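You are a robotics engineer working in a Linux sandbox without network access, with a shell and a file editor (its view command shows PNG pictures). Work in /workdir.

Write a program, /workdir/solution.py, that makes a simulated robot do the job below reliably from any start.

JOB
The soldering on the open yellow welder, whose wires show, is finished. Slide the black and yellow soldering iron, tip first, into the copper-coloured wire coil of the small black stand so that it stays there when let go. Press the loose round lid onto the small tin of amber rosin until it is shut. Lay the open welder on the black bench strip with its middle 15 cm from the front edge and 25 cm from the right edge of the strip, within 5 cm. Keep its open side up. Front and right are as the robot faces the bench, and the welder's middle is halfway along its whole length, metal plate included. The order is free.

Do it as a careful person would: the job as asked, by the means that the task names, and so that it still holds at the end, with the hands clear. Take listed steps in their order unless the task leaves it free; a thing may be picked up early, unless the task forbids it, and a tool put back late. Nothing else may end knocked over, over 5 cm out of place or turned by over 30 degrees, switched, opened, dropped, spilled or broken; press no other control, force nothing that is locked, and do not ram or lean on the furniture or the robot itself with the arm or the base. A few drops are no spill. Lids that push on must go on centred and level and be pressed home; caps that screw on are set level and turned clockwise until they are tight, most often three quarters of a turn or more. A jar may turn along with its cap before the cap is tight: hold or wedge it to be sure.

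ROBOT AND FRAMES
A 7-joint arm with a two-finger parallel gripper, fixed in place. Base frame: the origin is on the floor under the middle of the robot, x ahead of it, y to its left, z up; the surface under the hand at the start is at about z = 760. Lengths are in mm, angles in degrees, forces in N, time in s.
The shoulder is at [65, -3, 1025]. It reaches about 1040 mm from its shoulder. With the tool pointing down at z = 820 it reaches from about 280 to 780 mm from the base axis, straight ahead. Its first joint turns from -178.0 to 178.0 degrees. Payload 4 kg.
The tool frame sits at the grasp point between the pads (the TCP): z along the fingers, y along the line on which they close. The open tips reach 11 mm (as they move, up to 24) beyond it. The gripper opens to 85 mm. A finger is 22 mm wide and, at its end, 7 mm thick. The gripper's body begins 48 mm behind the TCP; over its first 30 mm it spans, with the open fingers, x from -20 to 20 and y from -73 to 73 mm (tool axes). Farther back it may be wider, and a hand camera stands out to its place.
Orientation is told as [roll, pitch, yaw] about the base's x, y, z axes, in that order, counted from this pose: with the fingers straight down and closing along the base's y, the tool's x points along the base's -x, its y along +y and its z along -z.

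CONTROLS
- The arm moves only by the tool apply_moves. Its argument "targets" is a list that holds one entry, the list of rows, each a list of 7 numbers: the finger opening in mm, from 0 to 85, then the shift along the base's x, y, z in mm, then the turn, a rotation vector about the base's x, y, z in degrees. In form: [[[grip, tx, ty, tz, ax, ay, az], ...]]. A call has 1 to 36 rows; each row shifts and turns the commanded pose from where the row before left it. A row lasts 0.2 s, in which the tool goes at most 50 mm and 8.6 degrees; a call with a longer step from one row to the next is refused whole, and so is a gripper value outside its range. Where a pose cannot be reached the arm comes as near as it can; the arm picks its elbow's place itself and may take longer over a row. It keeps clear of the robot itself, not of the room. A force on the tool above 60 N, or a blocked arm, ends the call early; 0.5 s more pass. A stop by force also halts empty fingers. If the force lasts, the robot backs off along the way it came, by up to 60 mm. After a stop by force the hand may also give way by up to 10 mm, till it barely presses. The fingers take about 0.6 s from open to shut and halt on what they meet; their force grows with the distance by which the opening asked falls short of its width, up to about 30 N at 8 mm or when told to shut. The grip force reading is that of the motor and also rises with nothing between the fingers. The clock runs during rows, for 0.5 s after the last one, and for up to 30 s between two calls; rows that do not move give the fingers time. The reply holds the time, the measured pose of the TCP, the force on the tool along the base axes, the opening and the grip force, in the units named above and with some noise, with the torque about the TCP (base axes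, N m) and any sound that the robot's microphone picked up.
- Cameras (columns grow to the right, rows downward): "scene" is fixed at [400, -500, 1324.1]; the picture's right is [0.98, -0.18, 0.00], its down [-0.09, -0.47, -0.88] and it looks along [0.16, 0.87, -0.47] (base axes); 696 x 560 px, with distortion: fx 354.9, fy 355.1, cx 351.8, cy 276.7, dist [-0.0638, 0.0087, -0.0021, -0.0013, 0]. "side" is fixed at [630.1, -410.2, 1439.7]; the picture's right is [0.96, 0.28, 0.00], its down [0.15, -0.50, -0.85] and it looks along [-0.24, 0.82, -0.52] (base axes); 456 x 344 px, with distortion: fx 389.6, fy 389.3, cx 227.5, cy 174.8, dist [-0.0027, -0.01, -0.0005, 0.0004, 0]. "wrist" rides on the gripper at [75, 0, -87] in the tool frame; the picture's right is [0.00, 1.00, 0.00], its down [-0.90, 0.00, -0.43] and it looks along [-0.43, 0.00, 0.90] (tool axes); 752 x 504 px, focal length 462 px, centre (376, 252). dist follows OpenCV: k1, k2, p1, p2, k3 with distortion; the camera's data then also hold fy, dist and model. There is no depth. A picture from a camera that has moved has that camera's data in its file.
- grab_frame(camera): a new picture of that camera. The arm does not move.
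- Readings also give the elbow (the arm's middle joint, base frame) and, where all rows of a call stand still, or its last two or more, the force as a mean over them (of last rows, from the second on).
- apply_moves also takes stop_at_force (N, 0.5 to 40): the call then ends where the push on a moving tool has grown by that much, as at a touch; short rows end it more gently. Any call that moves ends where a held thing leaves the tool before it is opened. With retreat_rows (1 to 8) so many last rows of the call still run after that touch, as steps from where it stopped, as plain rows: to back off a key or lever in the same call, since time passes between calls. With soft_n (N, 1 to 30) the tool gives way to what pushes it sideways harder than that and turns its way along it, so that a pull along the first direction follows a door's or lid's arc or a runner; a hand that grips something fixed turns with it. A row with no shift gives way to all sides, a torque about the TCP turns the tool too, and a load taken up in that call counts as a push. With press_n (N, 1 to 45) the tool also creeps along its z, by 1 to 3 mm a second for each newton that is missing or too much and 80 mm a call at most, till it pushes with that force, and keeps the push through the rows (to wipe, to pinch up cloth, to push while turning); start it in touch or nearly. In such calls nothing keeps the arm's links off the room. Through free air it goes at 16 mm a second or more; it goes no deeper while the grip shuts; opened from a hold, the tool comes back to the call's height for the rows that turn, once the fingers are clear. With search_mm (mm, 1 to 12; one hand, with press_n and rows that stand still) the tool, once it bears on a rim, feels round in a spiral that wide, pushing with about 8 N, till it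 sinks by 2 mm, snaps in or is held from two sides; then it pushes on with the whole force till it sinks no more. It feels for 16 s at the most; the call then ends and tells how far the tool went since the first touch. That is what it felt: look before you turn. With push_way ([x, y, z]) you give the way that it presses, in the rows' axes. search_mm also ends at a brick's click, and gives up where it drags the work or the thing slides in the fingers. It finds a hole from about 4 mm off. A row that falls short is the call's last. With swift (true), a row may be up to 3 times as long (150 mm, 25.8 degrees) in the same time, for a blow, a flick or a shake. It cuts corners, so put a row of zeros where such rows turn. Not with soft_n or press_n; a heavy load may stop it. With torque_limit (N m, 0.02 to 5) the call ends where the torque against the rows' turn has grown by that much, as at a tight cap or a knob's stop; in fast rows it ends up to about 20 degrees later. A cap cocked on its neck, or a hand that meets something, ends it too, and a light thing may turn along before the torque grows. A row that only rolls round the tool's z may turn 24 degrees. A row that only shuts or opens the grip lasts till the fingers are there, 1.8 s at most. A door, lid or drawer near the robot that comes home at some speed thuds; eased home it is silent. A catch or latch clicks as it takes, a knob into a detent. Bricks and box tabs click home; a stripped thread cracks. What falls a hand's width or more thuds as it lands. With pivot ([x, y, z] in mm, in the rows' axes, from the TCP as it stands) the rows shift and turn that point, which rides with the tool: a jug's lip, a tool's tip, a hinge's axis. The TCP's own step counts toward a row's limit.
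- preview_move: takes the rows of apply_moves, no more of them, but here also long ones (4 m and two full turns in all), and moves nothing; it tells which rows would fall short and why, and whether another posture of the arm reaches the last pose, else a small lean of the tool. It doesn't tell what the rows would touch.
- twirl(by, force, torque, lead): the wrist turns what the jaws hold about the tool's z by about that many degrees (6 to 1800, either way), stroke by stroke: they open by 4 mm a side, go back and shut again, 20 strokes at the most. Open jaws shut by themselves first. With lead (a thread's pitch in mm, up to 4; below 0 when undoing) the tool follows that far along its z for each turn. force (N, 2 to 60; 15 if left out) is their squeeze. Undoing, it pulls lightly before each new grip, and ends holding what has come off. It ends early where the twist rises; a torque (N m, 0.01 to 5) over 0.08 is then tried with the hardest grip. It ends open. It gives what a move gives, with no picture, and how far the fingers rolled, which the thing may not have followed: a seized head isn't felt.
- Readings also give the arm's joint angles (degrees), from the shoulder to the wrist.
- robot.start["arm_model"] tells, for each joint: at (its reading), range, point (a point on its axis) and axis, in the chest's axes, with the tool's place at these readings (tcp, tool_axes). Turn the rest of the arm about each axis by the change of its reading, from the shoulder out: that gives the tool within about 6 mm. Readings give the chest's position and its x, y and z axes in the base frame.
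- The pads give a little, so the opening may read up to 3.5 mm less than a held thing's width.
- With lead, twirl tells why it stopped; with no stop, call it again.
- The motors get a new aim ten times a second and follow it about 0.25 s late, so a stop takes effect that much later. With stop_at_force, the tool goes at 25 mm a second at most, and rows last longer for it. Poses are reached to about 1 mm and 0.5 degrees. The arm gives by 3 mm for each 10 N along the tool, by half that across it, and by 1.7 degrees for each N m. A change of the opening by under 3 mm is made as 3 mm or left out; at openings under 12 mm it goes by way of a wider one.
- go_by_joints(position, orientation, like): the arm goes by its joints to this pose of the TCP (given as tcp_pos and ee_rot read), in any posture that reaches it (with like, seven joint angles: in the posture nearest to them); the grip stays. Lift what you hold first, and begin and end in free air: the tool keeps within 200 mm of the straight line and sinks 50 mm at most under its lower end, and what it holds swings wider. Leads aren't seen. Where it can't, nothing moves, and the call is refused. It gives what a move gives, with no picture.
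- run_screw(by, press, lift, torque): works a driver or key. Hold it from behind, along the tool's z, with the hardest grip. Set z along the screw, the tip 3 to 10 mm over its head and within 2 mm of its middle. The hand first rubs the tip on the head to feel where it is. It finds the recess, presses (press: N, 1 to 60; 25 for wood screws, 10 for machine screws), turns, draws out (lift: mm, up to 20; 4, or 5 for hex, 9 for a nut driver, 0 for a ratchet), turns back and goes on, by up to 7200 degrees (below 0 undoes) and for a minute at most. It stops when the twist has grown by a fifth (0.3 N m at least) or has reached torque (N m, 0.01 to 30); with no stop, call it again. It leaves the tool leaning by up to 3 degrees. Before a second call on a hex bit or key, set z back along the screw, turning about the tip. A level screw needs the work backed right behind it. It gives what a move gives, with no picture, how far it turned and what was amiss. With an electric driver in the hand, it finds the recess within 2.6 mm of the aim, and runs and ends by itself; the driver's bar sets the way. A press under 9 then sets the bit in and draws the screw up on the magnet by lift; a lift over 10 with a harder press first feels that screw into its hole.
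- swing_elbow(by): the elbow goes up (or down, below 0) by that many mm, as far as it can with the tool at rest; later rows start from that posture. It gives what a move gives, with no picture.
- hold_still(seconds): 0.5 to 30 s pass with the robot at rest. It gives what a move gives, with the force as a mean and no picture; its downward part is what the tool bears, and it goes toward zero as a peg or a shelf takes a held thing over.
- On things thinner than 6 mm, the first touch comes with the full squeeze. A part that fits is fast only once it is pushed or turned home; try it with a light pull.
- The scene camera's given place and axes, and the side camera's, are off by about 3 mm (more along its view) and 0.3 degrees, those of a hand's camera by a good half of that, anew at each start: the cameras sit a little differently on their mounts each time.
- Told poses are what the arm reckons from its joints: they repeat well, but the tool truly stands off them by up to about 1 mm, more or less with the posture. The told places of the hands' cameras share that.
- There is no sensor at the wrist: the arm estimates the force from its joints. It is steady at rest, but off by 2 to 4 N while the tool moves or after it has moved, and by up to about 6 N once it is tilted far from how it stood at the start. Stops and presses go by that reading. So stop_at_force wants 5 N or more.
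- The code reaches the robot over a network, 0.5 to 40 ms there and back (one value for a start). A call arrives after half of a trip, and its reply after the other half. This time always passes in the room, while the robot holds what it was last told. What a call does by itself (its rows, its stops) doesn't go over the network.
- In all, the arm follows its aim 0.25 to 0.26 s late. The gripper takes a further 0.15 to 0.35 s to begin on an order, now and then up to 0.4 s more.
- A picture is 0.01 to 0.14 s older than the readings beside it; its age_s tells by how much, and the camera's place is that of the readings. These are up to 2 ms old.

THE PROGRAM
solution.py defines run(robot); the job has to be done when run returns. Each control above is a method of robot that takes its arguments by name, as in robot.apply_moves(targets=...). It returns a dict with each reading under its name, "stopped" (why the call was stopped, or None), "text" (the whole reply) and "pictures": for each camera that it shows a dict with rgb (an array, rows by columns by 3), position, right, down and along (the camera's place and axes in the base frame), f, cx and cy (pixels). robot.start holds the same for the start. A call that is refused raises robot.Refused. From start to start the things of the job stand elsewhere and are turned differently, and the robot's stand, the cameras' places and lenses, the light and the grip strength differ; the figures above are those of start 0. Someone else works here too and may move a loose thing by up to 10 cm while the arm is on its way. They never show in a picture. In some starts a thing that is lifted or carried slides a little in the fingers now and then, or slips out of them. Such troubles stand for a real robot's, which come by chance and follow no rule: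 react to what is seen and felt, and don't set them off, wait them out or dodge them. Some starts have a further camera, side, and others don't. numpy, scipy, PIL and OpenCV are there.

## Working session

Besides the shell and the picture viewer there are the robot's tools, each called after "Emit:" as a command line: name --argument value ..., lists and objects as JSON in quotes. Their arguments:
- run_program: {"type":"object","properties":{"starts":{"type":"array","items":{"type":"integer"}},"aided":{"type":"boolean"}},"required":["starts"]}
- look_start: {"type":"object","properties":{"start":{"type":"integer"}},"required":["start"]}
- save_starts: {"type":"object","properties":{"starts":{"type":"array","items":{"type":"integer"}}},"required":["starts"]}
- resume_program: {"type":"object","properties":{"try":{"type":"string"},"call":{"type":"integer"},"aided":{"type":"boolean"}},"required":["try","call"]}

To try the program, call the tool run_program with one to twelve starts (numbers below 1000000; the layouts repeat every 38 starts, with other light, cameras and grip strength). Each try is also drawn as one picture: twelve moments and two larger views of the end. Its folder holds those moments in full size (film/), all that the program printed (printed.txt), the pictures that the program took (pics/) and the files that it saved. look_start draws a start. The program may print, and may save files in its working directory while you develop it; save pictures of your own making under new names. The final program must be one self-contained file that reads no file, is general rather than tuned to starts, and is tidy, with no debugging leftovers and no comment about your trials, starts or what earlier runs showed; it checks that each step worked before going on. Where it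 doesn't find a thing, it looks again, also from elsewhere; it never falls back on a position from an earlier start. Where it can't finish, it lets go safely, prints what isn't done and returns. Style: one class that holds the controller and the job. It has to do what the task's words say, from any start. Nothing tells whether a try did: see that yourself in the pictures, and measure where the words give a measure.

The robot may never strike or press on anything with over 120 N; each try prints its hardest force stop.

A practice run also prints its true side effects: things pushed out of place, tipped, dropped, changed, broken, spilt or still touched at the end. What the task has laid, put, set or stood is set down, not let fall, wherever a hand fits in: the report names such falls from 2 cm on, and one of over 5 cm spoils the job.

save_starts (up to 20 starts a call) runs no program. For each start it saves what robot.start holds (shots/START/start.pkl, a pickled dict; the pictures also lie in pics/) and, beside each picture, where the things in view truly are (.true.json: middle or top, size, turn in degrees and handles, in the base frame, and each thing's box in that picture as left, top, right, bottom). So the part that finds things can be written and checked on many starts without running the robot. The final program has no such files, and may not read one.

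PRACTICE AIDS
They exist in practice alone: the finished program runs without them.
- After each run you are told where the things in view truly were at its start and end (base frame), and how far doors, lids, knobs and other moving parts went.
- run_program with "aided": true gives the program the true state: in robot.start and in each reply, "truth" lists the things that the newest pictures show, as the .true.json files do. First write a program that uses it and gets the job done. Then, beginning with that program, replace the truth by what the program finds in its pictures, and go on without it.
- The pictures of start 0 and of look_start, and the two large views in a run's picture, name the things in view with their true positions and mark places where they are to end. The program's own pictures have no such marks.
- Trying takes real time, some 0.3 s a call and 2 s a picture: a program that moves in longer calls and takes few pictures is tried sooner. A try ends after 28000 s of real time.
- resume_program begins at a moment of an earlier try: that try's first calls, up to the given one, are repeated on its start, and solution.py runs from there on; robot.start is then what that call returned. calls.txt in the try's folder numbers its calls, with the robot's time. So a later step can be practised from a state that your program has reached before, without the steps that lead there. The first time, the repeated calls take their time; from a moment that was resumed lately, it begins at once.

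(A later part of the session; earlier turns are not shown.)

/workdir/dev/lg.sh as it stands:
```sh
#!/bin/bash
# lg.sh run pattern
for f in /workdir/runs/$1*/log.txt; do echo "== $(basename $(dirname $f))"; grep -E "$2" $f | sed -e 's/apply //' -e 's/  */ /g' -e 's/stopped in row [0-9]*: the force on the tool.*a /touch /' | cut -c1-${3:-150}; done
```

Emit:
run_program --starts '[129,120,75,47,39,83]' --aided true

```text
start 129: the program ran to its end; ended at 188 s after 128 calls; force stops 0; side effects: none; picture: runs/069_start129/film.png
truly, at the start (base frame, mm): soldering iron middle [426.0, 325.0, 773.0], turned 54.0 degrees; iron stand coil top [283.0, 565.0, 795.0], turned -136.0 degrees; rosin tin middle [153.0, 670.0, 770.0], turned -32.0 degrees; open welder middle [611.0, 365.0, 786.0], turned -34.0 degrees; black bench strip top [152.0, 562.0, 760.0], turned -45.0 degrees; rosin tin lid middle [21.0, 615.0, 764.0], turned -45.0 degrees; iron stand middle [262.0, 544.0, 804.0], turned -45.0 degrees
truly, at the end (base frame, mm): soldering iron middle [230.0, 514.0, 840.0], turned -50.0 degrees; iron stand coil top [283.0, 566.0, 795.0], turned -136.0 degrees; rosin tin middle [152.0, 676.0, 770.0], turned -29.0 degrees; open welder middle [467.0, 253.0, 786.0], turned -34.0 degrees; black bench strip top [152.0, 562.0, 760.0], turned -45.0 degrees; stripped cord end middle [655.0, 277.0, 763.0], turned 162.0 degrees; cord tail middle [710.0, 268.0, 766.0]; strain relief middle [765.0, 262.0, 768.0], turned -6.0 degrees; iron stand middle [262.0, 545.0, 804.0], turned -45.0 degrees; long-nose pliers middle [481.0, 599.0, 766.0], turned 10.0 degrees; long bolt middle [799.0, 294.0, 763.0], turned 64.0 degrees; iron cord middle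 [541.0, 629.0, 1054.0]; long bolt middle [751.0, 439.0, 763.0], turned -154.0 degrees
truly, parts that move: pliers handle turns from 0 (shut) to 28 (open) degrees: 0 at the start, 0 to 0 on the way, 0 at the end
Done: the tin is shut, the iron is in its stand and the welder is in its place.
HARD [] t 188.4 calls 128 pics 32 cpu 10

start 120: the program ran to its end; ended at 190 s after 129 calls; force stops 0; side effects: none; picture: runs/069_start120/film.png
truly, at the start (base frame, mm): soldering iron middle [391.0, 290.0, 773.0], turned 54.0 degrees; iron stand coil top [247.0, 530.0, 795.0], turned -136.0 degrees; rosin tin middle [116.0, 643.0, 770.0], turned -90.0 degrees; open welder middle [575.0, 330.0, 786.0], turned -34.0 degrees; black bench strip top [116.0, 527.0, 760.0], turned -45.0 degrees; rosin tin lid middle [-14.0, 580.0, 764.0], turned -45.0 degrees
truly, at the end (base frame, mm): soldering iron middle [194.0, 479.0, 840.0], turned -49.0 degrees; iron stand coil top [247.0, 530.0, 795.0], turned -136.0 degrees; rosin tin middle [116.0, 647.0, 770.0], turned -89.0 degrees; open welder middle [432.0, 217.0, 786.0], turned -34.0 degrees; black bench strip top [116.0, 527.0, 760.0], turned -45.0 degrees; stripped cord end middle [620.0, 242.0, 763.0], turned 162.0 degrees; cord tail middle [675.0, 233.0, 766.0]; solder wire middle [590.0, 431.0, 761.0], turned -45.0 degrees; strain relief middle [729.0, 227.0, 768.0], turned -6.0 degrees; iron stand middle [226.0, 509.0, 804.0], turned -45.0 degrees; long-nose pliers middle [446.0, 564.0, 766.0], turned 10.0 degrees; long bolt middle [763.0, 259.0, 763.0], turned 64.0 degrees; iron cord middle [509.0, 592.0, 1057.0]; long bolt middle [715.0, 404.0, 763.0], turned -154.0 degrees
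truly, parts that move: pliers handle turns from 0 (shut) to 28 (open) degrees: 0 at the start, 0 to 0 on the way, 0 at the end
Done: the tin is shut, the iron is in its stand and the welder is in its place.
HARD [] t 189.8 calls 129 pics 32 cpu 11

start 75: the program ran to its end; ended at 177 s after 126 calls; force stops 0; side effects: none; picture: runs/069_start75/film.png
truly, at the start (base frame, mm): soldering iron middle [461.0, 361.0, 773.0], turned 54.0 degrees; iron stand coil top [318.0, 601.0, 795.0], turned -136.0 degrees; rosin tin middle [211.0, 465.0, 770.0], turned 32.0 degrees; open welder middle [646.0, 401.0, 786.0], turned -34.0 degrees; black bench strip top [187.0, 598.0, 760.0], turned -45.0 degrees; stripped cord end middle [690.0, 312.0, 763.0], turned 162.0 degrees; cord tail middle [745.0, 303.0, 766.0]; iron cord middle [714.0, 609.0, 1037.0]; short screw middle [484.0, 548.0, 762.0], turned -25.0 degrees; solder wire middle [660.0, 502.0, 761.0], turned -45.0 degrees; strain relief middle [800.0, 298.0, 768.0], turned -6.0 degrees
truly, at the end (base frame, mm): soldering iron middle [265.0, 549.0, 840.0], turned -47.0 degrees; iron stand coil top [318.0, 601.0, 795.0], turned -135.0 degrees; rosin tin middle [212.0, 471.0, 770.0], turned 32.0 degrees; open welder middle [506.0, 293.0, 786.0], turned -34.0 degrees; black bench strip top [187.0, 598.0, 760.0], turned -45.0 degrees; cord tail middle [745.0, 303.0, 766.0]; rosin tin lid middle [212.0, 471.0, 779.0], turned -63.0 degrees; strain relief middle [800.0, 298.0, 768.0], turned -6.0 degrees; iron stand middle [297.0, 580.0, 804.0], turned -44.0 degrees; long-nose pliers middle [516.0, 635.0, 766.0], turned 10.0 degrees; long bolt middle [834.0, 330.0, 763.0], turned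 64.0 degrees; iron cord middle [579.0, 664.0, 1058.0]; long bolt middle [842.0, 362.0, 763.0], turned -122.0 degrees; long bolt middle [802.0, 456.0, 763.0], turned -104.0 degrees; long bolt middle [806.0, 442.0, 763.0], turned 74.0 degrees
truly, parts that move: pliers handle turns from 0 (shut) to 28 (open) degrees: 0 at the start, 0 to 0 on the way, 0 at the end
Done: the tin is shut, the iron is in its stand and the welder is in its place.
HARD [] t 177.1 calls 126 pics 32 cpu 10

start 47: the program ran to its end; ended at 257 s after 173 calls; force stops 0; side effects: none; picture: runs/069_start47/film.png
truly, at the start (base frame, mm): soldering iron middle [497.0, 255.0, 773.0], turned 54.0 degrees; iron stand coil top [354.0, 495.0, 795.0], turned -136.0 degrees; rosin tin middle [271.0, 368.0, 770.0], turned 20.0 degrees; open welder middle [681.0, 294.0, 786.0], turned -34.0 degrees; black bench strip top [223.0, 492.0, 760.0], turned -45.0 degrees; rosin tin lid middle [92.0, 545.0, 764.0], turned -45.0 degrees; iron stand middle [332.0, 474.0, 804.0], turned -45.0 degrees; heater plate middle [358.0, 629.0, 771.0], turned -47.0 degrees
truly, at the end (base frame, mm): soldering iron middle [300.0, 443.0, 840.0], turned -49.0 degrees; iron stand coil top [353.0, 495.0, 795.0], turned -136.0 degrees; rosin tin middle [274.0, 373.0, 770.0], turned 19.0 degrees; open welder middle [540.0, 184.0, 786.0], turned -34.0 degrees; black bench strip top [223.0, 492.0, 760.0], turned -45.0 degrees; stripped cord end middle [726.0, 206.0, 763.0], turned 162.0 degrees; rosin tin lid middle [274.0, 373.0, 779.0], turned -68.0 degrees; cord tail middle [781.0, 197.0, 766.0]; solder wire middle [696.0, 396.0, 761.0], turned -45.0 degrees; iron stand middle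 [332.0, 474.0, 804.0], turned -45.0 degrees; strain relief middle [835.0, 192.0, 768.0], turned -6.0 degrees; long-nose pliers middle [552.0, 529.0, 766.0], turned 10.0 degrees; iron cord middle [614.0, 558.0, 1057.0]; long bolt middle [869.0, 223.0, 763.0], turned 64.0 degrees; pliers handle middle [523.0, 551.0, 766.0], turned to -0.0 degrees (shut 0.0, open 28.0); long bolt middle [821.0, 368.0, 763.0], turned -154.0 degrees
truly, parts that move: pliers handle turns from 0 (shut) to 28 (open) degrees: 0 at the start, 0 to 0 on the way, -0 at the end
Setback: the lid has slid in the fingers.
Setback: the iron slipped out of the fingers.
Done: the tin is shut, the iron is in its stand and the welder is in its place.
HARD [] t 257.1 calls 173 pics 42 cpu 13

start 39: the program ran to its end; ended at 181 s after 127 calls; force stops 0; side effects: none; picture: runs/069_start39/film.png
truly, at the start (base frame, mm): soldering iron middle [497.0, 325.0, 773.0], turned 54.0 degrees; iron stand coil top [354.0, 565.0, 795.0], turned -136.0 degrees; rosin tin middle [235.0, 470.0, 770.0], turned 150.0 degrees; open welder middle [681.0, 365.0, 786.0], turned -34.0 degrees; black bench strip top [223.0, 562.0, 760.0], turned -45.0 degrees; rosin tin lid middle [92.0, 615.0, 764.0], turned -45.0 degrees; iron stand middle [332.0, 545.0, 804.0], turned -45.0 degrees
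truly, at the end (base frame, mm): soldering iron middle [300.0, 514.0, 840.0], turned -48.0 degrees; iron stand coil top [353.0, 566.0, 795.0], turned -136.0 degrees; rosin tin middle [237.0, 475.0, 770.0], turned 149.0 degrees; open welder middle [534.0, 254.0, 786.0], turned -34.0 degrees; black bench strip top [223.0, 562.0, 760.0], turned -45.0 degrees; stripped cord end middle [726.0, 277.0, 763.0], turned 162.0 degrees; cord tail middle [781.0, 268.0, 766.0]; rosin tin lid middle [237.0, 475.0, 779.0], turned -62.0 degrees; strain relief middle [835.0, 263.0, 768.0], turned -6.0 degrees; iron stand middle [332.0, 545.0, 804.0], turned -45.0 degrees; long-nose pliers middle [552.0, 600.0, 766.0], turned 10.0 degrees; long bolt middle [869.0, 294.0, 763.0], turned 64.0 degrees; iron cord middle [614.0, 628.0, 1058.0]
truly, parts that move: pliers handle turns from 0 (shut) to 28 (open) degrees: 0 at the start, 0 to 0 on the way, 0 at the end
Done: the tin is shut, the iron is in its stand and the welder is in its place.
HARD [] t 181.3 calls 127 pics 32 cpu 11

start 83: the program ran to its end; ended at 231 s after 164 calls; force stops 0; side effects: none; picture: runs/069_start83/film.png
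truly, at the start (base frame, mm): soldering iron middle [426.0, 254.0, 773.0], turned 54.0 degrees; iron stand coil top [283.0, 495.0, 795.0], turned -136.0 degrees; rosin tin middle [206.0, 307.0, 770.0], turned 162.0 degrees; open welder middle [611.0, 294.0, 786.0], turned -34.0 degrees; black bench strip top [152.0, 491.0, 760.0], turned -45.0 degrees; iron cord middle [678.0, 502.0, 1037.0]; short screw middle [449.0, 442.0, 762.0], turned -25.0 degrees; stripped cord end middle [655.0, 206.0, 763.0], turned 162.0 degrees; solder wire middle [625.0, 396.0, 761.0], turned -45.0 degrees; housing screw middle [578.0, 441.0, 762.0], turned 85.0 degrees; housing screw middle [567.0, 457.0, 762.0], turned 42.0 degrees; short screw middle [550.0, 467.0, 762.0], turned -49.0 degrees; short screw middle [614.0, 447.0, 762.0], turned -28.0 degrees; cord tail middle [710.0, 197.0, 766.0]; long-nose pliers middle [481.0, 529.0, 766.0], turned 10.0 degrees; strain relief middle [765.0, 192.0, 768.0], turned -6.0 degrees
truly, at the end (base frame, mm): soldering iron middle [230.0, 444.0, 840.0], turned -47.0 degrees; iron stand coil top [283.0, 496.0, 795.0], turned -135.0 degrees; rosin tin middle [212.0, 317.0, 770.0], turned 165.0 degrees; open welder middle [466.0, 182.0, 786.0], turned -34.0 degrees; black bench strip top [152.0, 491.0, 760.0], turned -45.0 degrees; rosin tin lid middle [212.0, 317.0, 779.0], turned -65.0 degrees; stripped cord end middle [655.0, 206.0, 763.0], turned 162.0 degrees; cord tail middle [710.0, 197.0, 766.0]; solder wire middle [625.0, 396.0, 761.0], turned -45.0 degrees; strain relief middle [765.0, 192.0, 768.0], turned -6.0 degrees; iron stand middle [262.0, 475.0, 804.0], turned -44.0 degrees; long-nose pliers middle [481.0, 529.0,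 766.0], turned 10.0 degrees; long bolt middle [799.0, 223.0, 763.0], turned 64.0 degrees; iron cord middle [544.0, 558.0, 1058.0]
truly, parts that move: pliers handle turns from 0 (shut) to 28 (open) degrees: 0 at the start, 0 to 0 on the way, 0 at the end
Setback: the lid has slid in the fingers.
Done: the tin is shut, the iron is in its stand and the welder is in its place.
HARD [] t 231.2 calls 164 pics 40 cpu 13
```

```bash
cd /workdir/dev; python t62.py 069; ./lg.sh 069 '!!' 170 | cut -c1-170 | head -70; grep -E "aim_iron|lower_elbow|enter_coil|slide_iron|fit stand" ../runs/069_start129/log.txt | grep -v pic | sed -e 's/  */ /g' | cut -c1-150
```

```text
2 9 10 2 10 5 
find_bench/swing_aside/go_by_joints        2 min [12. 63.] <15: 1 069_start129 [72.  9.  4. 92.] 0
survey/look_from/go_by_joints              6 min [33. 40. 51. 53. 53.] <15: 0 069_start120 [ -4.  -3. -11. 110.] 0
find_bench/survey/look_from                6 min [33. 40. 51. 53. 53.] <15: 0 069_start120 [ -4.  -3. -11. 110.] 0
look_at/look_from/go_by_joints             6 min [40. 40. 46. 52. 67.] <15: 0 069_start120 [ 10.   0. -13. 130.] 1
locate/look_at/look_from                   6 min [40. 40. 46. 52. 67.] <15: 0 069_start120 [ 10.   0. -13. 130.] 1
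find_bench/look_from/go_by_joints          6 min [ 44.  45. 100. 100. 115.] <15: 0 069_start83 [29.  5. -3. 98.] 2
_run_code/find_bench/look_from             6 min [ 44.  45. 100. 100. 115.] <15: 0 069_start83 [29.  5. -3. 98.] 2
== 069_start120
!! moved rosin tin [116.0, 643.0, 770.0] -90.0 -> [116.0, 647.0, 770.0] -89.0 0
!! moved rosin tin [116.0, 647.0, 770.0] -89.0 -> [117.0, 652.0, 770.0] -89.0 0
!! moved rosin tin lid [116.0, 648.0, 780.0] -58.0 -> [117.0, 652.0, 779.0] -58.0 0
57 78.9 x2.4 shut_tin/press_lid/press_down [115.9 650.1 806.2] F [ 1.5 -10.9 43.8] w 0.0 q [82 60 -9 54 9 66 -5] !! None ['heard:snap']
!! moved rosin tin [117.0, 652.0, 770.0] -89.0 -> [116.0, 647.0, 770.0] -89.0 0
!! moved rosin tin lid [117.0, 652.0, 779.0] -58.0 -> [116.0, 647.0, 779.0] -58.0 0
!! moved soldering iron [195.0, 479.0, 845.0] -51.0 -> [194.0, 479.0, 840.0] -49.0 60
122 178.2 x7.8 lay_down/feel/move [419.2 259.5 786.1] F [ 0.7 -0.2 -1.6] w 64.0 q [ 68 41 32 112 -13 29 -65] !! touch []
== 069_start129
!! moved rosin tin [153.0, 670.0, 770.0] -32.0 -> [153.0, 675.0, 770.0] -29.0 0
!! moved rosin tin [153.0, 676.0, 770.0] -29.0 -> [153.0, 680.0, 770.0] -29.0 0
!! moved rosin tin lid [153.0, 677.0, 780.0] -56.0 -> [153.0, 680.0, 779.0] -56.0 0
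57 79.2 x2.3 shut_tin/press_lid/press_down [152.8 679.3 806.2] F [ -1. -15.2 44.8] w 0.0 q [80 65 -6 41 6 73 -3] !! None ['heard:snap']
!! moved rosin tin [153.0, 680.0, 770.0] -29.0 -> [152.0, 676.0, 770.0] -29.0 0
!! moved rosin tin lid [153.0, 680.0, 779.0] -56.0 -> [152.0, 676.0, 779.0] -56.0 0
!! moved soldering iron [230.0, 515.0, 844.0] -54.0 -> [230.0, 514.0, 840.0] -50.0 60
== 069_start39
!! moved rosin tin [235.0, 470.0, 770.0] 150.0 -> [236.0, 474.0, 770.0] 149.0 0
56 77.7 x2.0 shut_tin/press_lid/press_down [236.8 475.7 806.3] F [ -2.5 -10.1 44.3] w 0.0 q [ 38 59 -60 91 56 64 -43] !! None ['heard:snap']
!! moved soldering iron [301.0, 515.0, 845.0] -50.0 -> [300.0, 514.0, 840.0] -48.0 60
120 171.0 x9.1 lay_down/feel/move [523.4 294.9 784.8] F [-1.1 0.3 0. ] w 62.1 q [ 62 52 38 91 -22 42 -55] !! touch []
== 069_start47
!! FAIL the lid has slid in the fingers
!! moved rosin tin lid [92.0, 544.0, 802.0] -41.0 -> [94.0, 541.0, 764.0] -41.0 0
!! moved rosin tin [271.0, 368.0, 770.0] 20.0 -> [274.0, 372.0, 770.0] 19.0 0
85 116.8 x3.0 shut_tin/press_lid/press_down [273.4 371.8 806.3] F [-3.4 -9.5 45.1] w 0.0 q [ 32 44 -43 107 42 46 -38] !! None ['heard:snap']
109 150.5 x3.1 aim_iron/carry/move [503.9 248.4 959.3] F [0. 0.1 0.6] w 0.0 q [ 11 40 -14 69 -9 82 123] !! stopped in row 9: the held thing left the tool; the commande ['
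!! moved soldering iron [300.0, 444.0, 846.0] -54.0 -> [300.0, 443.0, 840.0] -49.0 60
166 245.5 x8.3 lay_down/feel/move [521.9 228.4 806.2] F [ 1.2 -1. -1.9] w 62.0 q [ 55 44 32 99 -13 36 -55] !! touch []
167 246.9 x7.8 lay_down/feel/move [522.4 228.6 806.1] F [ 1.5 -0.9 -1.8] w 62.0 q [ 55 44 32 99 -13 36 -55] !! touch []
== 069_start75
!! moved rosin tin [211.0, 465.0, 770.0] 32.0 -> [212.0, 471.0, 770.0] 32.0 0
56 78.7 x2.0 shut_tin/press_lid/press_down [212.6 472.2 806.4] F [ -1.2 -11.2 44.8] w 0.0 q [ 38 61 -66 93 61 67 -47] !! None ['heard:snap']
!! moved soldering iron [266.0, 550.0, 845.0] -50.0 -> [265.0, 549.0, 840.0] -47.0 60
== 069_start83
!! moved rosin tin [206.0, 307.0, 770.0] 162.0 -> [210.0, 311.0, 770.0] 163.0 0
!! FAIL the lid has slid in the fingers
!! moved rosin tin lid [22.0, 545.0, 768.0] -35.0 -> [21.0, 545.0, 764.0] -36.0 0
!! moved rosin tin [210.0, 311.0, 770.0] 163.0 -> [212.0, 316.0, 770.0] 165.0 0
94 127.5 x2.0 shut_tin/press_lid/press_down [211.9 316.1 806.2] F [-2.4 -7.8 44.6] w 0.0 q [ 34 37 -43 122 43 38 -43] !! None ['heard:snap']
!! moved soldering iron [231.0, 444.0, 846.0] -52.0 -> [230.0, 444.0, 840.0] -47.0 60
79 114.9 x3.1 apply aim_iron/carry/move [457.3 302. 812.6] F [ 0.1 -3.2 0.5] w 20.3 q [ -3 74 -43 63 -4 83 122]
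81 117.5 x3.6 apply aim_iron/carry/move [434.5 318.6 958.3] F [-0.3 -1.8 -1.9] w 20.3 q [ 8 41 -40 77 5 75 102]
82 119.9 x3.6 apply aim_iron/carry/move [309.4 378. 960.9] F [ 1.3 -0.5 -1.6] w 20.3 q [ 26 17 -28 109 -7 39 42]
83 122.6 x3.4 swing aim_iron/carry/lower_elbow [310.1 378.2 960.4] F [ 1.3 -0.2 -0.3] w 20.3 q [ -3 38 -79 108 40 49 -1]
84 124.7 x3.7 apply aim_iron/carry/move [206.3 426.8 962.9] F [ 1.4 0.2 -1.6] w 20.3 q [ 40 22 -51 110 42 49 -70]
85 126.4 x3.8 swing aim_iron/carry/lower_elbow [206.3 426.4 962.5] F [ 2.1 -0.9 -2.4] w 20.3 q [ 27 37 -80 110 62 66 -87]
87 128.3 x3.2 apply aim_iron/carry/move [139.3 497.3 962.7] F [ 1.3 0. -3.1] w 20.3 q [ 47 41 -72 98 63 72 -93]
 fit stand [239.3 522.9 836.4 43.4 -35. ] 0.64 err [-1.3 -1.1 0.1 -0.6 -0. ]
89 130.4 x3.1 apply enter_coil/carry/move [138.9 427.5 940.8] F [ 1.6 1.4 -1.7] w 19.9 q [ 40 36 -76 113 63 65 -99]
91 131.9 x3.1 apply enter_coil/settle/move [152.5 440.3 928.4] F [ 0.3 -0.5 -1.1] w 19.9 q [ 40 39 -74 112 66 64 -100]
92 133.8 x3.5 apply slide_iron/feel/move [167. 454.3 915.8] F [ 0.7 1.3 -2.3] w 19.9 q [ 41 41 -71 110 68 64 -98]
94 135.7 x2.9 apply slide_iron/feel/move [179. 465.9 904.6] F [ 0.9 0.1 -1.8] w 19.9 q [ 41 43 -70 109 70 63 -98]
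96 137.8 x2.4 apply slide_iron/feel/move [194. 480.4 890.2] F [ 0.8 0.4 -1.5] w 19.9 q [ 41 46 -67 107 72 62 -96]
98 139.8 x2.8 apply slide_iron/feel/move [210.5 496.1 874.7] F [ 1.3 1. -2.4] w 19.9 q [ 41 49 -66 105 75 62 -95]
```

```bash
cd /workdir/dev; for s in 83 47; do echo == $s; grep -E "lid_shows_at|hook_lid|put_lid_on|FAIL|fit tin|take_lid/take|sight_tin" ../runs/069_start$s/log.txt | grep -v pic | sed -e 's/  */ /g' | cut -c1-140 | head -24; done; ./lg.sh 069 'put_lid_on/press_down|fit stand|fit tin' 120
```

```text
== 83
31 48.0 x1.7 apply take_lid/take/set_opening [ 20.5 544.4 777.8] F [ 0.4 -0.7 -0.7] w 65.7 q [ 68 61 -52 83 52 61 -36]
 lid_shows_at [0.2 0.1 9.9] [([21.0, 544.0, 764.0], 0), ([206.0, 307.0, 770.0], 0)]
33 49.6 x1.6 apply shut_tin/put_lid_on/move [ 20.8 544.6 807.7] F [ 0.1 -0.2 -1.4] w 65.7 q [ 68 58 -53 82 49 64 -35]
 fit tin [206.2 306.8 779.7 3. 0. ] 0.88 err [ 0.2 -0.2 -0.3]
 lid_shows_at [-0.7 0.4 9.5] [([186.0, 265.0, 815.0], 1), ([206.0, 307.0, 770.0], 0)]
38 56.0 x2.6 apply put_lid_on/hook_lid/move [202.8 300.3 815.8] F [ 0. -0.8 0.9] w 64.7 q [ 33 29 -40 137 68 20 -68]
39 56.9 x2.2 apply hook_lid/settle/move [202.7 299.6 808.7] F [ 0.3 -0.2 1. ] w 64.7 q [ 36 29 -37 137 72 19 -72]
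40 60.0 x2.2 apply put_lid_on/hook_lid/move [208.1 310.9 795.4] F [ 0.2 -0.1 -1.3] w 64.7 q [ 31 40 -48 124 51 38 -50]
41 61.3 x2.0 apply shut_tin/put_lid_on/press_down [208.6 311.4 793. ] F [ 0.2 -2.3 8.2] w 64.7 q [ 32 40 -47 124 52 38 -52]
 lid_shows_at [-4.8 1.2 9.6] [([209.0, 311.0, 784.0], 1), ([210.0, 311.0, 770.0], 0)]
43 62.3 x1.9 apply put_lid_on/settle/move [207.8 311.5 803.6] F [ 0. -0.4 -0.4] w 64.7 q [ 30 40 -49 123 49 40 -48]
44 63.2 x1.6 apply put_lid_on/settle/move [208.8 311.2 806.8] F [-0.1 -0.3 -0.5] w 64.7 q [ 30 39 -49 124 49 39 -48]
 fit tin [209.6 311. 779.7 3. 0. ] 1.00 err [-0.4 -0. -0.3]
 lid_shows_at [-4.6 1.3 9.6] [([186.0, 263.0, 818.0], 0), ([210.0, 311.0, 770.0], 0)]
!! FAIL the lid has slid in the fingers
69 96.3 x1.6 apply take_lid/take/set_opening [ 21.1 544.5 777.9] F [ 0.7 -0.9 -0.3] w 64.7 q [ 69 60 -49 83 48 60 -34]
 lid_shows_at [ 0.4 0.2 10.1] [([22.0, 545.0, 764.0], 0), ([210.0, 311.0, 770.0], 0)]
71 97.9 x2.4 apply shut_tin/put_lid_on/move [ 20.5 545.4 807.9] F [ 0. -0.3 -0.7] w 64.7 q [ 69 57 -50 82 46 63 -33]
 fit tin [209.7 311.1 779.7 -5. 0. ] 0.89 err [-0.3 0.1 -0.3]
 lid_shows_at [ 0.6 0.5 10.1] [([190.0, 269.0, 814.0], 0), ([210.0, 311.0, 770.0], 0)]
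76 104.3 x2.3 apply put_lid_on/hook_lid/move [206. 304.2 815.9] F [ 0.8 -0.1 0. ] w 64.7 q [ 37 28 -36 136 62 18 -62]
77 105.2 x2.6 apply hook_lid/settle/move [205.9 303.4 808.5] F [0.4 0.2 1. ] w 64.7 q [ 39 28 -32 136 66 16 -66]
78 108.3 x2.2 apply put_lid_on/hook_lid/move [211.3 315.7 794.2] F [ 0.6 1. -0.5] w 64.7 q [ 33 40 -44 122 47 37 -46]
79 109.6 x2.1 apply shut_tin/put_lid_on/press_down [211.6 316.1 793.9] F [-0.4 1.1 6.9] w 64.7 q [ 33 40 -44 122 47 37 -46]
== 47
31 46.8 x1.7 apply take_lid/take/set_opening [ 92.2 544.7 777.9] F [ 0.3 -0.5 1.4] w 64.4 q [ 62 59 -46 83 46 58 -33]
 lid_shows_at [0.1 0.1 9.6] [([92.0, 545.0, 764.0], 0), ([271.0, 368.0, 770.0], 0)]
33 48.5 x2.2 apply shut_tin/put_lid_on/move [ 92. 544.3 808.1] F [ 1. -0.4 -0.6] w 63.2 q [ 62 56 -48 82 44 61 -32]
 fit tin [271.3 367. 779.7 -0.3 0. ] 1.00 err [ 0.3 -1. -0.3]
 lid_shows_at [-15.3 -7.3 9.9] [([247.0, 324.0, 853.0], 6), ([271.0, 368.0, 770.0], 0)]
!! FAIL the lid has slid in the fingers
60 84.8 x1.4 apply take_lid/take/set_opening [ 95.2 540.7 777.8] F [ 0.3 -0.6 2. ] w 64.7 q [ 62 58 -46 84 46 58 -33]
 lid_shows_at [0.4 0.2 9.5] [([95.0, 541.0, 764.0], 0), ([271.0, 368.0, 770.0], 0)]
62 86.5 x2.0 apply shut_tin/put_lid_on/move [ 94.7 540.6 808.3] F [ 0.1 -0.6 0.7] w 64.7 q [ 62 56 -47 83 44 61 -31]
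 fit tin [271.5 367.2 779.8 -3.9 0. ] 0.97 err [ 0.5 -0.8 -0.2]
 lid_shows_at [0.3 0.1 9.6] [([246.0, 325.0, 814.0], 0), ([271.0, 368.0, 770.0], 0)]
67 92.4 x1.8 apply put_lid_on/hook_lid/move [267.8 361.2 815.6] F [ 0.3 -1. 1. ] w 64.7 q [ 33 35 -38 122 52 27 -49]
68 93.3 x2.2 apply hook_lid/settle/move [267.2 360.9 809.1] F [ 0.9 -0.4 1.1] w 64.7 q [ 34 35 -36 122 54 26 -51]
69 96.4 x2.0 apply put_lid_on/hook_lid/move [273.9 371.7 795.5] F [ 0.2 -1. 0.4] w 64.7 q [ 32 45 -43 108 43 45 -39]
70 97.8 x2.1 apply shut_tin/put_lid_on/press_down [274.3 372.3 793.7] F [-0.3 -2.1 9.6] w 64.7 q [ 32 45 -43 108 44 45 -39]
 lid_shows_at [-0.7 0.3 9.8] [([274.0, 372.0, 780.0], 0), ([274.0, 372.0, 770.0], 0)]
72 99.5 x2.1 apply put_lid_on/release/set_opening [274.2 372.4 793.8] F [-0.1 -1.1 0.7] w 85.0 q [ 32 45 -43 108 43 45 -39]
73 101.1 x0.9 apply put_lid_on/release/move [273.4 371.8 845.9] F [ 0.9 -0.5 0.8] w 85.0 q [ 29 40 -47 105 38 51 -34]
== 069_start120
 fit tin [116.4 642. 779.7 0.7 0. ] 0.90 err [ 0.4 -1. -0.3]
42 57.8 x2.2 shut_tin/put_lid_on/press_down [116.3 647.2 793.9] F [ 1.2 -2.1 7.4] w 65.7 q [ 66 72 -60 54 58 79 -27]
 fit stand [204.3 487.6 835.3 44.5 -35. ] 0.79 err [-0.3 -1.4 -1. 0.5 0. ]
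== 069_start129
 fit tin [152. 670.1 779.8 0.5 0. ] 0.91 err [-1. 0.1 -0.2]
42 58.1 x1.9 shut_tin/put_lid_on/press_down [152.6 675.8 794. ] F [ 0.5 -3.4 9.4] w 65.5 q [ 69 72 -48 42 46 78 -17]
 fit stand [239.3 522.9 836.4 43.4 -35. ] 0.64 err [-1.3 -1.1 0.1 -0.6 -0. ]
== 069_start39
 fit tin [235.4 470.2 779.8 0.4 0. ] 0.96 err [ 0.4 0.2 -0.2]
41 58.5 x2.5 shut_tin/put_lid_on/press_down [237.3 475.4 794.5] F [-1. -1.3 7.1] w 64.3 q [ 41 56 -52 92 50 58 -40]
 fit stand [311.3 524. 835.8 44.6 -35. ] 0.81 err [-0.3 0. -0.5 0.6 0. ]
== 069_start47
 fit tin [271.3 367. 779.7 -0.3 0. ] 1.00 err [ 0.3 -1. -0.3]
 fit tin [271.5 367.2 779.8 -3.9 0. ] 0.97 err [ 0.5 -0.8 -0.2]
70 97.8 x2.1 shut_tin/put_lid_on/press_down [274.3 372.3 793.7] F [-0.3 -2.1 9.6] w 64.7 q [ 32 45 -43 108 44 45 -39]
 fit stand [309.9 451.7 835.7 43.7 -35. ] 0.80 err [-1.7 -2.3 -0.6 -0.3 0. ]
== 069_start75
 fit tin [210.4 466. 779.8 0.3 0. ] 0.95 err [-0.6 1. -0.2]
41 59.6 x2.1 shut_tin/put_lid_on/press_down [212. 471.1 794.2] F [-1.3 -1.1 8.6] w 65.2 q [ 43 55 -52 94 51 57 -41]
 fit stand [274.9 559.2 836.8 44.9 -35. ] 0.74 err [-0.6 -0.9 0.5 0.9 -0. ]
== 069_start83
 fit tin [206.2 306.8 779.7 3. 0. ] 0.88 err [ 0.2 -0.2 -0.3]
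41 61.3 x2.0 shut_tin/put_lid_on/press_down [208.6 311.4 793. ] F [ 0.2 -2.3 8.2] w 64.7 q [ 32 40 -47 124 52 38 -52]
 fit tin [209.6 311. 779.7 3. 0. ] 1.00 err [-0.4 -0. -0.3]
 fit tin [209.7 311.1 779.7 -5. 0. ] 0.89 err [-0.3 0.1 -0.3]
79 109.6 x2.1 shut_tin/put_lid_on/press_down [211.6 316.1 793.9] F [-0.4 1.1 6.9] w 64.7 q [ 33 40 -44 122 47 37 -46]
 fit stand [239.4 452.7 835.9 44.6 -35. ] 0.83 err [-1.1 -1.3 -0.4 0.6 0. ]
```

Emit:
run_program --starts '[41,84,86,88,93,136,139,110,117,119]' --aided true

```text
start 41: the program ran to its end; ended at 223 s after 144 calls; force stops 0; side effects: none; picture: runs/070_start41/film.png
truly, at the start (base frame, mm): soldering iron middle [481.0, -122.0, 773.0], turned 9.0 degrees; iron stand coil top [550.0, 149.0, 795.0], turned 179.0 degrees; rosin tin middle [451.0, 484.0, 770.0], turned 32.0 degrees; open welder middle [640.0, -224.0, 786.0], turned -79.0 degrees; black bench strip top [455.0, 240.0, 760.0], turned -90.0 degrees; rosin tin lid middle [400.0, 370.0, 764.0], turned -90.0 degrees; iron stand middle [520.0, 150.0, 804.0], turned -90.0 degrees; heater plate middle [648.0, 241.0, 771.0], turned -92.0 degrees
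truly, at the end (base frame, mm): soldering iron middle [476.0, 151.0, 840.0], turned -95.0 degrees; iron stand coil top [551.0, 149.0, 795.0], turned 179.0 degrees; rosin tin middle [455.0, 488.0, 770.0], turned 33.0 degrees; open welder middle [462.0, -202.0, 786.0], turned -79.0 degrees; black bench strip top [455.0, 240.0, 760.0], turned -90.0 degrees; stripped cord end middle [609.0, -318.0, 763.0], turned 117.0 degrees; cord tail middle [641.0, -363.0, 766.0]; strain relief middle [676.0, -405.0, 768.0], turned -51.0 degrees; iron stand middle [521.0, 150.0, 804.0], turned -90.0 degrees; long-nose pliers middle [714.0, 33.0, 766.0], turned -35.0 degrees; long bolt middle [722.0, -407.0, 763.0], turned 19.0 degrees; iron cord middle [779.0, 16.0, 1055.0]; long bolt middle [791.0, -271.0, 763.0], turned 161.0 degrees
truly, parts that move: pliers handle turns from 0 (shut) to 28 (open) degrees: 0 at the start, 0 to 0 on the way, 0 at the end
Setback: the iron slipped out of the fingers.
Done: the tin is shut, the iron is in its stand and the welder is in its place.
HARD [] t 222.9 calls 144 pics 37 cpu 12

start 84: the program ran to its end; ended at 189 s after 125 calls; force stops 0; side effects: none; picture: runs/070_start84/film.png
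truly, at the start (base frame, mm): soldering iron middle [532.0, 290.0, 773.0], turned 54.0 degrees; iron stand coil top [389.0, 530.0, 795.0], turned -136.0 degrees; rosin tin middle [186.0, 680.0, 770.0], turned -143.0 degrees; open welder middle [717.0, 330.0, 786.0], turned -34.0 degrees; black bench strip top [258.0, 527.0, 760.0], turned -45.0 degrees; iron stand middle [367.0, 509.0, 804.0], turned -45.0 degrees; short screw middle [555.0, 478.0, 762.0], turned -25.0 degrees
truly, at the end (base frame, mm): soldering iron middle [336.0, 479.0, 840.0], turned -49.0 degrees; iron stand coil top [389.0, 530.0, 795.0], turned -136.0 degrees; rosin tin middle [187.0, 685.0, 770.0], turned -145.0 degrees; open welder middle [573.0, 219.0, 786.0], turned -34.0 degrees; black bench strip top [258.0, 527.0, 760.0], turned -45.0 degrees; cord tail middle [816.0, 233.0, 766.0]; strain relief middle [871.0, 227.0, 768.0], turned -6.0 degrees; iron stand middle [368.0, 510.0, 804.0], turned -45.0 degrees; long-nose pliers middle [587.0, 564.0, 766.0], turned 10.0 degrees; iron cord middle [650.0, 593.0, 1058.0]
truly, parts that move: pliers handle turns from 0 (shut) to 28 (open) degrees: 0 at the start, 0 to 0 on the way, 0 at the end
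Done: the tin is shut, the iron is in its stand and the welder is in its place.
HARD [] t 189.0 calls 125 pics 32 cpu 13

start 86: the program ran to its end; ended at 214 s after 145 calls; force stops 0; side effects: none; picture: runs/070_start86/film.png
truly, at the start (base frame, mm): soldering iron middle [461.0, 361.0, 773.0], turned 54.0 degrees; iron stand coil top [318.0, 601.0, 795.0], turned -136.0 degrees; rosin tin middle [203.0, 616.0, 770.0], turned 128.0 degrees; open welder middle [646.0, 401.0, 786.0], turned -34.0 degrees; black bench strip top [187.0, 598.0, 760.0], turned -45.0 degrees
truly, at the end (base frame, mm): soldering iron middle [265.0, 549.0, 840.0], turned -48.0 degrees; iron stand coil top [319.0, 601.0, 795.0], turned -136.0 degrees; rosin tin middle [201.0, 621.0, 770.0], turned 127.0 degrees; open welder middle [500.0, 293.0, 786.0], turned -34.0 degrees; black bench strip top [187.0, 598.0, 760.0], turned -45.0 degrees; cord tail middle [745.0, 303.0, 766.0]; solder wire middle [660.0, 502.0, 761.0], turned -45.0 degrees; strain relief middle [800.0, 298.0, 768.0], turned -6.0 degrees; iron stand middle [297.0, 580.0, 804.0], turned -45.0 degrees; long-nose pliers middle [516.0, 635.0, 766.0], turned 10.0 degrees; long bolt middle [834.0, 330.0, 763.0], turned 64.0 degrees; iron cord middle [577.0, 663.0, 1054.0]
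truly, parts that move: pliers handle turns from 0 (shut) to 28 (open) degrees: 0 at the start, 0 to 0 on the way, 0 at the end
Setback: the iron slipped out of the fingers.
Done: the tin is shut, the iron is in its stand and the welder is in its place.
HARD [] t 214.1 calls 145 pics 35 cpu 12

start 88: the program ran to its end; ended at 195 s after 130 calls; force stops 0; side effects: none; picture: runs/070_start88/film.png
truly, at the start (base frame, mm): soldering iron middle [462.0, 219.0, 773.0], turned 54.0 degrees; iron stand coil top [318.0, 459.0, 795.0], turned -136.0 degrees; rosin tin middle [340.0, 330.0, 770.0], turned -132.0 degrees; open welder middle [646.0, 259.0, 786.0], turned -34.0 degrees; black bench strip top [187.0, 456.0, 760.0], turned -45.0 degrees; stripped cord end middle [690.0, 171.0, 763.0], turned 162.0 degrees; short screw middle [484.0, 407.0, 762.0], turned -25.0 degrees; iron cord middle [714.0, 467.0, 1037.0]
truly, at the end (base frame, mm): soldering iron middle [265.0, 408.0, 840.0], turned -50.0 degrees; iron stand coil top [318.0, 459.0, 795.0], turned -136.0 degrees; rosin tin middle [342.0, 336.0, 770.0], turned -132.0 degrees; open welder middle [504.0, 149.0, 786.0], turned -34.0 degrees; black bench strip top [187.0, 456.0, 760.0], turned -45.0 degrees; rosin tin lid middle [342.0, 336.0, 779.0], turned -56.0 degrees; cord tail middle [745.0, 162.0, 766.0]; strain relief middle [800.0, 157.0, 768.0], turned -6.0 degrees; iron stand middle [297.0, 439.0, 804.0], turned -45.0 degrees; long-nose pliers middle [516.0, 493.0, 766.0], turned 10.0 degrees; iron cord middle [577.0, 522.0, 1054.0]
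truly, parts that move: pliers handle turns from 0 (shut) to 28 (open) degrees: 0 at the start, 0 to 0 on the way, 0 at the end
Done: the tin is shut, the iron is in its stand and the welder is in its place.
HARD [] t 195.5 calls 130 pics 32 cpu 11

start 93: the program ran to its end; ended at 189 s after 127 calls; force stops 0; side effects: none; picture: runs/070_start93/film.png
truly, at the start (base frame, mm): soldering iron middle [497.0, 255.0, 773.0], turned 54.0 degrees; iron stand coil top [354.0, 495.0, 795.0], turned -136.0 degrees; rosin tin middle [189.0, 663.0, 770.0], turned 43.0 degrees; open welder middle [681.0, 294.0, 786.0], turned -34.0 degrees; black bench strip top [223.0, 492.0, 760.0], turned -45.0 degrees; rosin tin lid middle [92.0, 545.0, 764.0], turned -45.0 degrees; iron stand middle [332.0, 474.0, 804.0], turned -45.0 degrees; heater plate middle [358.0, 629.0, 771.0], turned -47.0 degrees
truly, at the end (base frame, mm): soldering iron middle [300.0, 443.0, 840.0], turned -50.0 degrees; iron stand coil top [354.0, 495.0, 795.0], turned -136.0 degrees; rosin tin middle [190.0, 668.0, 770.0], turned 43.0 degrees; open welder middle [536.0, 185.0, 786.0], turned -34.0 degrees; black bench strip top [223.0, 492.0, 760.0], turned -45.0 degrees; stripped cord end middle [726.0, 206.0, 763.0], turned 162.0 degrees; cord tail middle [781.0, 197.0, 766.0]; solder wire middle [696.0, 396.0, 761.0], turned -45.0 degrees; strain relief middle [835.0, 192.0, 768.0], turned -6.0 degrees; iron stand middle [332.0, 474.0, 804.0], turned -45.0 degrees; long-nose pliers middle [552.0, 529.0, 766.0], turned 10.0 degrees; iron cord middle [613.0, 557.0, 1054.0]; long bolt middle [869.0, 223.0, 763.0], turned 64.0 degrees; long bolt middle [821.0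, 368.0, 763.0], turned -154.0 degrees
truly, parts that move: pliers handle turns from 0 (shut) to 28 (open) degrees: 0 at the start, 0 to 0 on the way, 0 at the end
Done: the tin is shut, the iron is in its stand and the welder is in its place.
HARD [] t 189.1 calls 127 pics 32 cpu 11

start 136: the program ran to its end; ended at 191 s after 127 calls; force stops 0; side effects: none; picture: runs/070_start136/film.png
truly, at the start (base frame, mm): soldering iron middle [426.0, 254.0, 773.0], turned 54.0 degrees; iron stand coil top [283.0, 495.0, 795.0], turned -136.0 degrees; rosin tin middle [123.0, 390.0, 770.0], turned 6.0 degrees; open welder middle [611.0, 294.0, 786.0], turned -34.0 degrees; black bench strip top [152.0, 491.0, 760.0], turned -45.0 degrees; short screw middle [449.0, 442.0, 762.0], turned -25.0 degrees; iron stand middle [261.0, 474.0, 804.0], turned -45.0 degrees; long-nose pliers middle [481.0, 529.0, 766.0], turned 10.0 degrees; iron cord middle [678.0, 502.0, 1037.0]; short screw middle [550.0, 467.0, 762.0], turned -49.0 degrees; housing screw middle [567.0, 457.0, 762.0], turned 42.0 degrees; housing screw middle [578.0, 441.0, 762.0], turned 85.0 degrees; pliers handle middle [452.0, 551.0, 766.0], turned to 0.0 degrees (shut 0.0, open 28.0); solder wire middle [625.0, 396.0, 761.0], turned -45.0 degrees; short screw middle [614.0, 447.0, 762.0], turned -28.0 degrees; heater plate middle [287.0, 629.0, 771.0], turned -47.0 degrees
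truly, at the end (base frame, mm): soldering iron middle [230.0, 443.0, 840.0], turned -50.0 degrees; iron stand coil top [283.0, 495.0, 795.0], turned -136.0 degrees; rosin tin middle [123.0, 396.0, 770.0], turned 6.0 degrees; open welder middle [467.0, 183.0, 786.0], turned -34.0 degrees; black bench strip top [152.0, 491.0, 760.0], turned -45.0 degrees; cord tail middle [710.0, 197.0, 766.0]; solder wire middle [625.0, 396.0, 761.0], turned -45.0 degrees; strain relief middle [765.0, 192.0, 768.0], turned -6.0 degrees; iron stand middle [262.0, 474.0, 804.0], turned -45.0 degrees; rosin tin lid middle [123.0, 396.0, 779.0], turned -53.0 degrees; long-nose pliers middle [481.0, 529.0, 766.0], turned 10.0 degrees; iron cord middle [542.0, 557.0, 1054.0]
truly, parts that move: pliers handle turns from 0 (shut) to 28 (open) degrees: 0 at the start, 0 to 0 on the way, 0 at the end
Done: the tin is shut, the iron is in its stand and the welder is in its place.
HARD [] t 190.6 calls 127 pics 32 cpu 12

start 139: the program ran to its end; ended at 218 s after 140 calls; force stops 0; side effects: none; picture: runs/070_start139/film.png
truly, at the start (base frame, mm): soldering iron middle [481.0, -172.0, 773.0], turned 9.0 degrees; iron stand coil top [550.0, 99.0, 795.0], turned 179.0 degrees; rosin tin middle [349.0, 418.0, 770.0], turned -154.0 degrees; open welder middle [640.0, -274.0, 786.0], turned -79.0 degrees; black bench strip top [455.0, 190.0, 760.0], turned -90.0 degrees; iron stand middle [520.0, 100.0, 804.0], turned -90.0 degrees; rosin tin lid middle [400.0, 320.0, 764.0], turned -90.0 degrees; heater plate middle [648.0, 191.0, 771.0], turned -92.0 degrees; heater plate middle [716.0, 173.0, 771.0], turned -91.0 degrees; short screw middle [630.0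, -55.0, 762.0], turned -70.0 degrees; long-nose pliers middle [714.0, -17.0, 766.0], turned -35.0 degrees; pliers handle middle [710.0, 20.0, 766.0], turned to 0.0 degrees (shut 0.0, open 28.0)
truly, at the end (base frame, mm): soldering iron middle [476.0, 101.0, 840.0], turned -94.0 degrees; iron stand coil top [550.0, 100.0, 795.0], turned 179.0 degrees; rosin tin middle [352.0, 423.0, 770.0], turned -153.0 degrees; open welder middle [460.0, -258.0, 786.0], turned -84.0 degrees; black bench strip top [455.0, 190.0, 760.0], turned -90.0 degrees; stripped cord end middle [609.0, -368.0, 763.0], turned 117.0 degrees; cord tail middle [641.0, -413.0, 766.0]; solder wire middle [722.0, -213.0, 761.0], turned -90.0 degrees; strain relief middle [676.0, -455.0, 768.0], turned -51.0 degrees; iron stand middle [520.0, 100.0, 804.0], turned -90.0 degrees; long-nose pliers middle [714.0, -17.0, 766.0], turned -35.0 degrees; long bolt middle [722.0, -457.0, 763.0], turned 19.0 degrees; iron cord middle [776.0, -38.0, 1054.0]; long bolt middle [791.0, -321.0, 763.0], turned 161.0 degrees
truly, parts that move: pliers handle turns from 0 (shut) to 28 (open) degrees: 0 at the start, 0 to 0 on the way, 0 at the end; iron socket switch turns from -12 (shut) to 12 (open) degrees: -12 at the start, -12 to -12 on the way, -12 at the end
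Setback: the iron slipped out of the fingers.
Done: the tin is shut, the iron is in its stand and the welder is in its place.
HARD [] t 218.2 calls 140 pics 35 cpu 12

start 110: the program ran to its end; ended at 289 s after 182 calls; force stops 0; side effects: none; picture: runs/070_start110/film.png
truly, at the start (base frame, mm): soldering iron middle [426.0, 254.0, 773.0], turned 54.0 degrees; iron stand coil top [283.0, 495.0, 795.0], turned -136.0 degrees; rosin tin middle [186.0, 564.0, 770.0], turned -166.0 degrees; open welder middle [611.0, 294.0, 786.0], turned -34.0 degrees; black bench strip top [152.0, 491.0, 760.0], turned -45.0 degrees; stripped cord end middle [655.0, 206.0, 763.0], turned 162.0 degrees; cord tail middle [710.0, 197.0, 766.0]
truly, at the end (base frame, mm): soldering iron middle [229.0, 443.0, 840.0], turned -52.0 degrees; iron stand coil top [283.0, 495.0, 795.0], turned -136.0 degrees; rosin tin middle [187.0, 570.0, 770.0], turned -163.0 degrees; open welder middle [471.0, 186.0, 786.0], turned -34.0 degrees; black bench strip top [152.0, 491.0, 760.0], turned -45.0 degrees; stripped cord end middle [655.0, 206.0, 763.0], turned 162.0 degrees; cord tail middle [710.0, 197.0, 766.0]; strain relief middle [765.0, 192.0, 768.0], turned -6.0 degrees; iron stand middle [261.0, 474.0, 804.0], turned -45.0 degrees; long-nose pliers middle [481.0, 529.0, 766.0], turned 10.0 degrees; long bolt middle [799.0, 223.0, 763.0], turned 64.0 degrees; iron cord middle [544.0, 556.0, 1058.0]; long bolt middle [767.0, 349.0, 763.0], turned -104.0 degrees; long bolt middle [807.0, 256.0, 763.0], turned -122.0 degrees; long bolt middle [771.0, 336.0, 763.0], turned 74.0 degrees; pliers handle middle [452.0, 551.0, 766.0], turned to 0.0 degrees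 (shut 0.0, open 28.0)
truly, parts that move: pliers handle turns from 0 (shut) to 28 (open) degrees: 0 at the start, 0 to 0 on the way, 0 at the end
Setback: the iron slipped out of the fingers.
Setback: the iron slipped out of the fingers.
Setback: the iron had to be laid down for a better grip.
Done: the tin is shut, the iron is in its stand and the welder is in its place.
HARD [] t 288.6 calls 182 pics 43 cpu 14

start 117: the program ran to its end; ended at 312 s after 191 calls; force stops 0; side effects: none; picture: runs/070_start117/film.png
truly, at the start (base frame, mm): soldering iron middle [481.0, -122.0, 773.0], turned 9.0 degrees; iron stand coil top [550.0, 149.0, 795.0], turned 179.0 degrees; rosin tin middle [451.0, 484.0, 770.0], turned 32.0 degrees; open welder middle [640.0, -224.0, 786.0], turned -79.0 degrees; black bench strip top [455.0, 240.0, 760.0], turned -90.0 degrees; short screw middle [630.0, -5.0, 762.0], turned -70.0 degrees; iron cord middle [835.0, -125.0, 1037.0]; solder wire middle [722.0, -163.0, 761.0], turned -90.0 degrees; housing screw middle [721.0, -97.0, 762.0], turned 40.0 degrees; short screw middle [719.0, -59.0, 762.0], turned -94.0 degrees; housing screw middle [724.0, -78.0, 762.0], turned -3.0 degrees; iron stand middle [520.0, 150.0, 804.0], turned -90.0 degrees; long-nose pliers middle [714.0, 33.0, 766.0], turned -35.0 degrees; stripped cord end middle [609.0, -318.0, 763.0], turned 117.0 degrees; short screw middle [750.0, -119.0, 762.0], turned -73.0 degrees; pliers handle middle [710.0, 70.0, 766.0], turned to 0.0 degrees (shut 0.0, open 28.0)
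truly, at the end (base frame, mm): soldering iron middle [476.0, 150.0, 840.0], turned -86.0 degrees; iron stand coil top [550.0, 149.0, 795.0], turned 179.0 degrees; rosin tin middle [455.0, 488.0, 770.0], turned 33.0 degrees; open welder middle [459.0, -201.0, 786.0], turned -79.0 degrees; black bench strip top [455.0, 240.0, 760.0], turned -90.0 degrees; stripped cord end middle [609.0, -318.0, 763.0], turned 117.0 degrees; cord tail middle [641.0, -363.0, 766.0]; strain relief middle [676.0, -405.0, 768.0], turned -51.0 degrees; iron stand middle [520.0, 150.0, 804.0], turned -90.0 degrees; long-nose pliers middle [714.0, 33.0, 766.0], turned -35.0 degrees; long bolt middle [722.0, -407.0, 763.0], turned 19.0 degrees; iron cord middle [776.0, 11.0, 1055.0]; long bolt middle [791.0, -271.0, 763.0], turned 161.0 degrees
truly, parts that move: pliers handle turns from 0 (shut) to 28 (open) degrees: 0 at the start, 0 to 0 on the way, 0 at the end
Setback: the iron slipped out of the fingers.
Setback: the iron slipped out of the fingers.
Setback: the iron slipped out of the fingers.
Setback: the iron slipped out of the fingers.
Done: the tin is shut, the iron is in its stand and the welder is in its place.
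HARD [] t 311.9 calls 191 pics 44 cpu 14

start 119: the program ran to its end; ended at 254 s after 162 calls; force stops 0; side effects: none; picture: runs/070_start119/film.png
truly, at the start (base frame, mm): soldering iron middle [462.0, 290.0, 773.0], turned 54.0 degrees; iron stand coil top [318.0, 530.0, 795.0], turned -136.0 degrees; rosin tin middle [210.0, 637.0, 770.0], turned -119.0 degrees; open welder middle [646.0, 330.0, 786.0], turned -34.0 degrees; black bench strip top [187.0, 527.0, 760.0], turned -45.0 degrees; iron stand middle [297.0, 509.0, 804.0], turned -45.0 degrees; rosin tin lid middle [56.0, 580.0, 764.0], turned -45.0 degrees; heater plate middle [322.0, 664.0, 771.0], turned -47.0 degrees; short screw middle [484.0, 478.0, 762.0], turned -25.0 degrees; long-nose pliers middle [516.0, 564.0, 766.0], turned 10.0 degrees
truly, at the end (base frame, mm): soldering iron middle [265.0, 479.0, 840.0], turned -49.0 degrees; iron stand coil top [318.0, 530.0, 795.0], turned -136.0 degrees; rosin tin middle [210.0, 642.0, 770.0], turned -119.0 degrees; open welder middle [504.0, 220.0, 786.0], turned -34.0 degrees; black bench strip top [187.0, 527.0, 760.0], turned -45.0 degrees; stripped cord end middle [690.0, 242.0, 763.0], turned 162.0 degrees; cord tail middle [745.0, 233.0, 766.0]; solder wire middle [660.0, 431.0, 761.0], turned -45.0 degrees; strain relief middle [800.0, 227.0, 768.0], turned -6.0 degrees; iron stand middle [297.0, 510.0, 804.0], turned -45.0 degrees; long-nose pliers middle [516.0, 564.0, 766.0], turned 10.0 degrees; long bolt middle [834.0, 259.0, 763.0], turned 64.0 degrees; iron cord middle [578.0, 595.0, 1056.0]; long bolt middle [786.0, 404.0, 763.0], turned -154.0 degrees
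truly, parts that move: pliers handle turns from 0 (shut) to 28 (open) degrees: 0 at the start, 0 to 0 on the way, 0 at the end
Setback: the iron slipped out of the fingers.
Setback: the iron slipped out of the fingers.
Done: the tin is shut, the iron is in its stand and the welder is in its place.
HARD [] t 254.2 calls 162 pics 39 cpu 13
```

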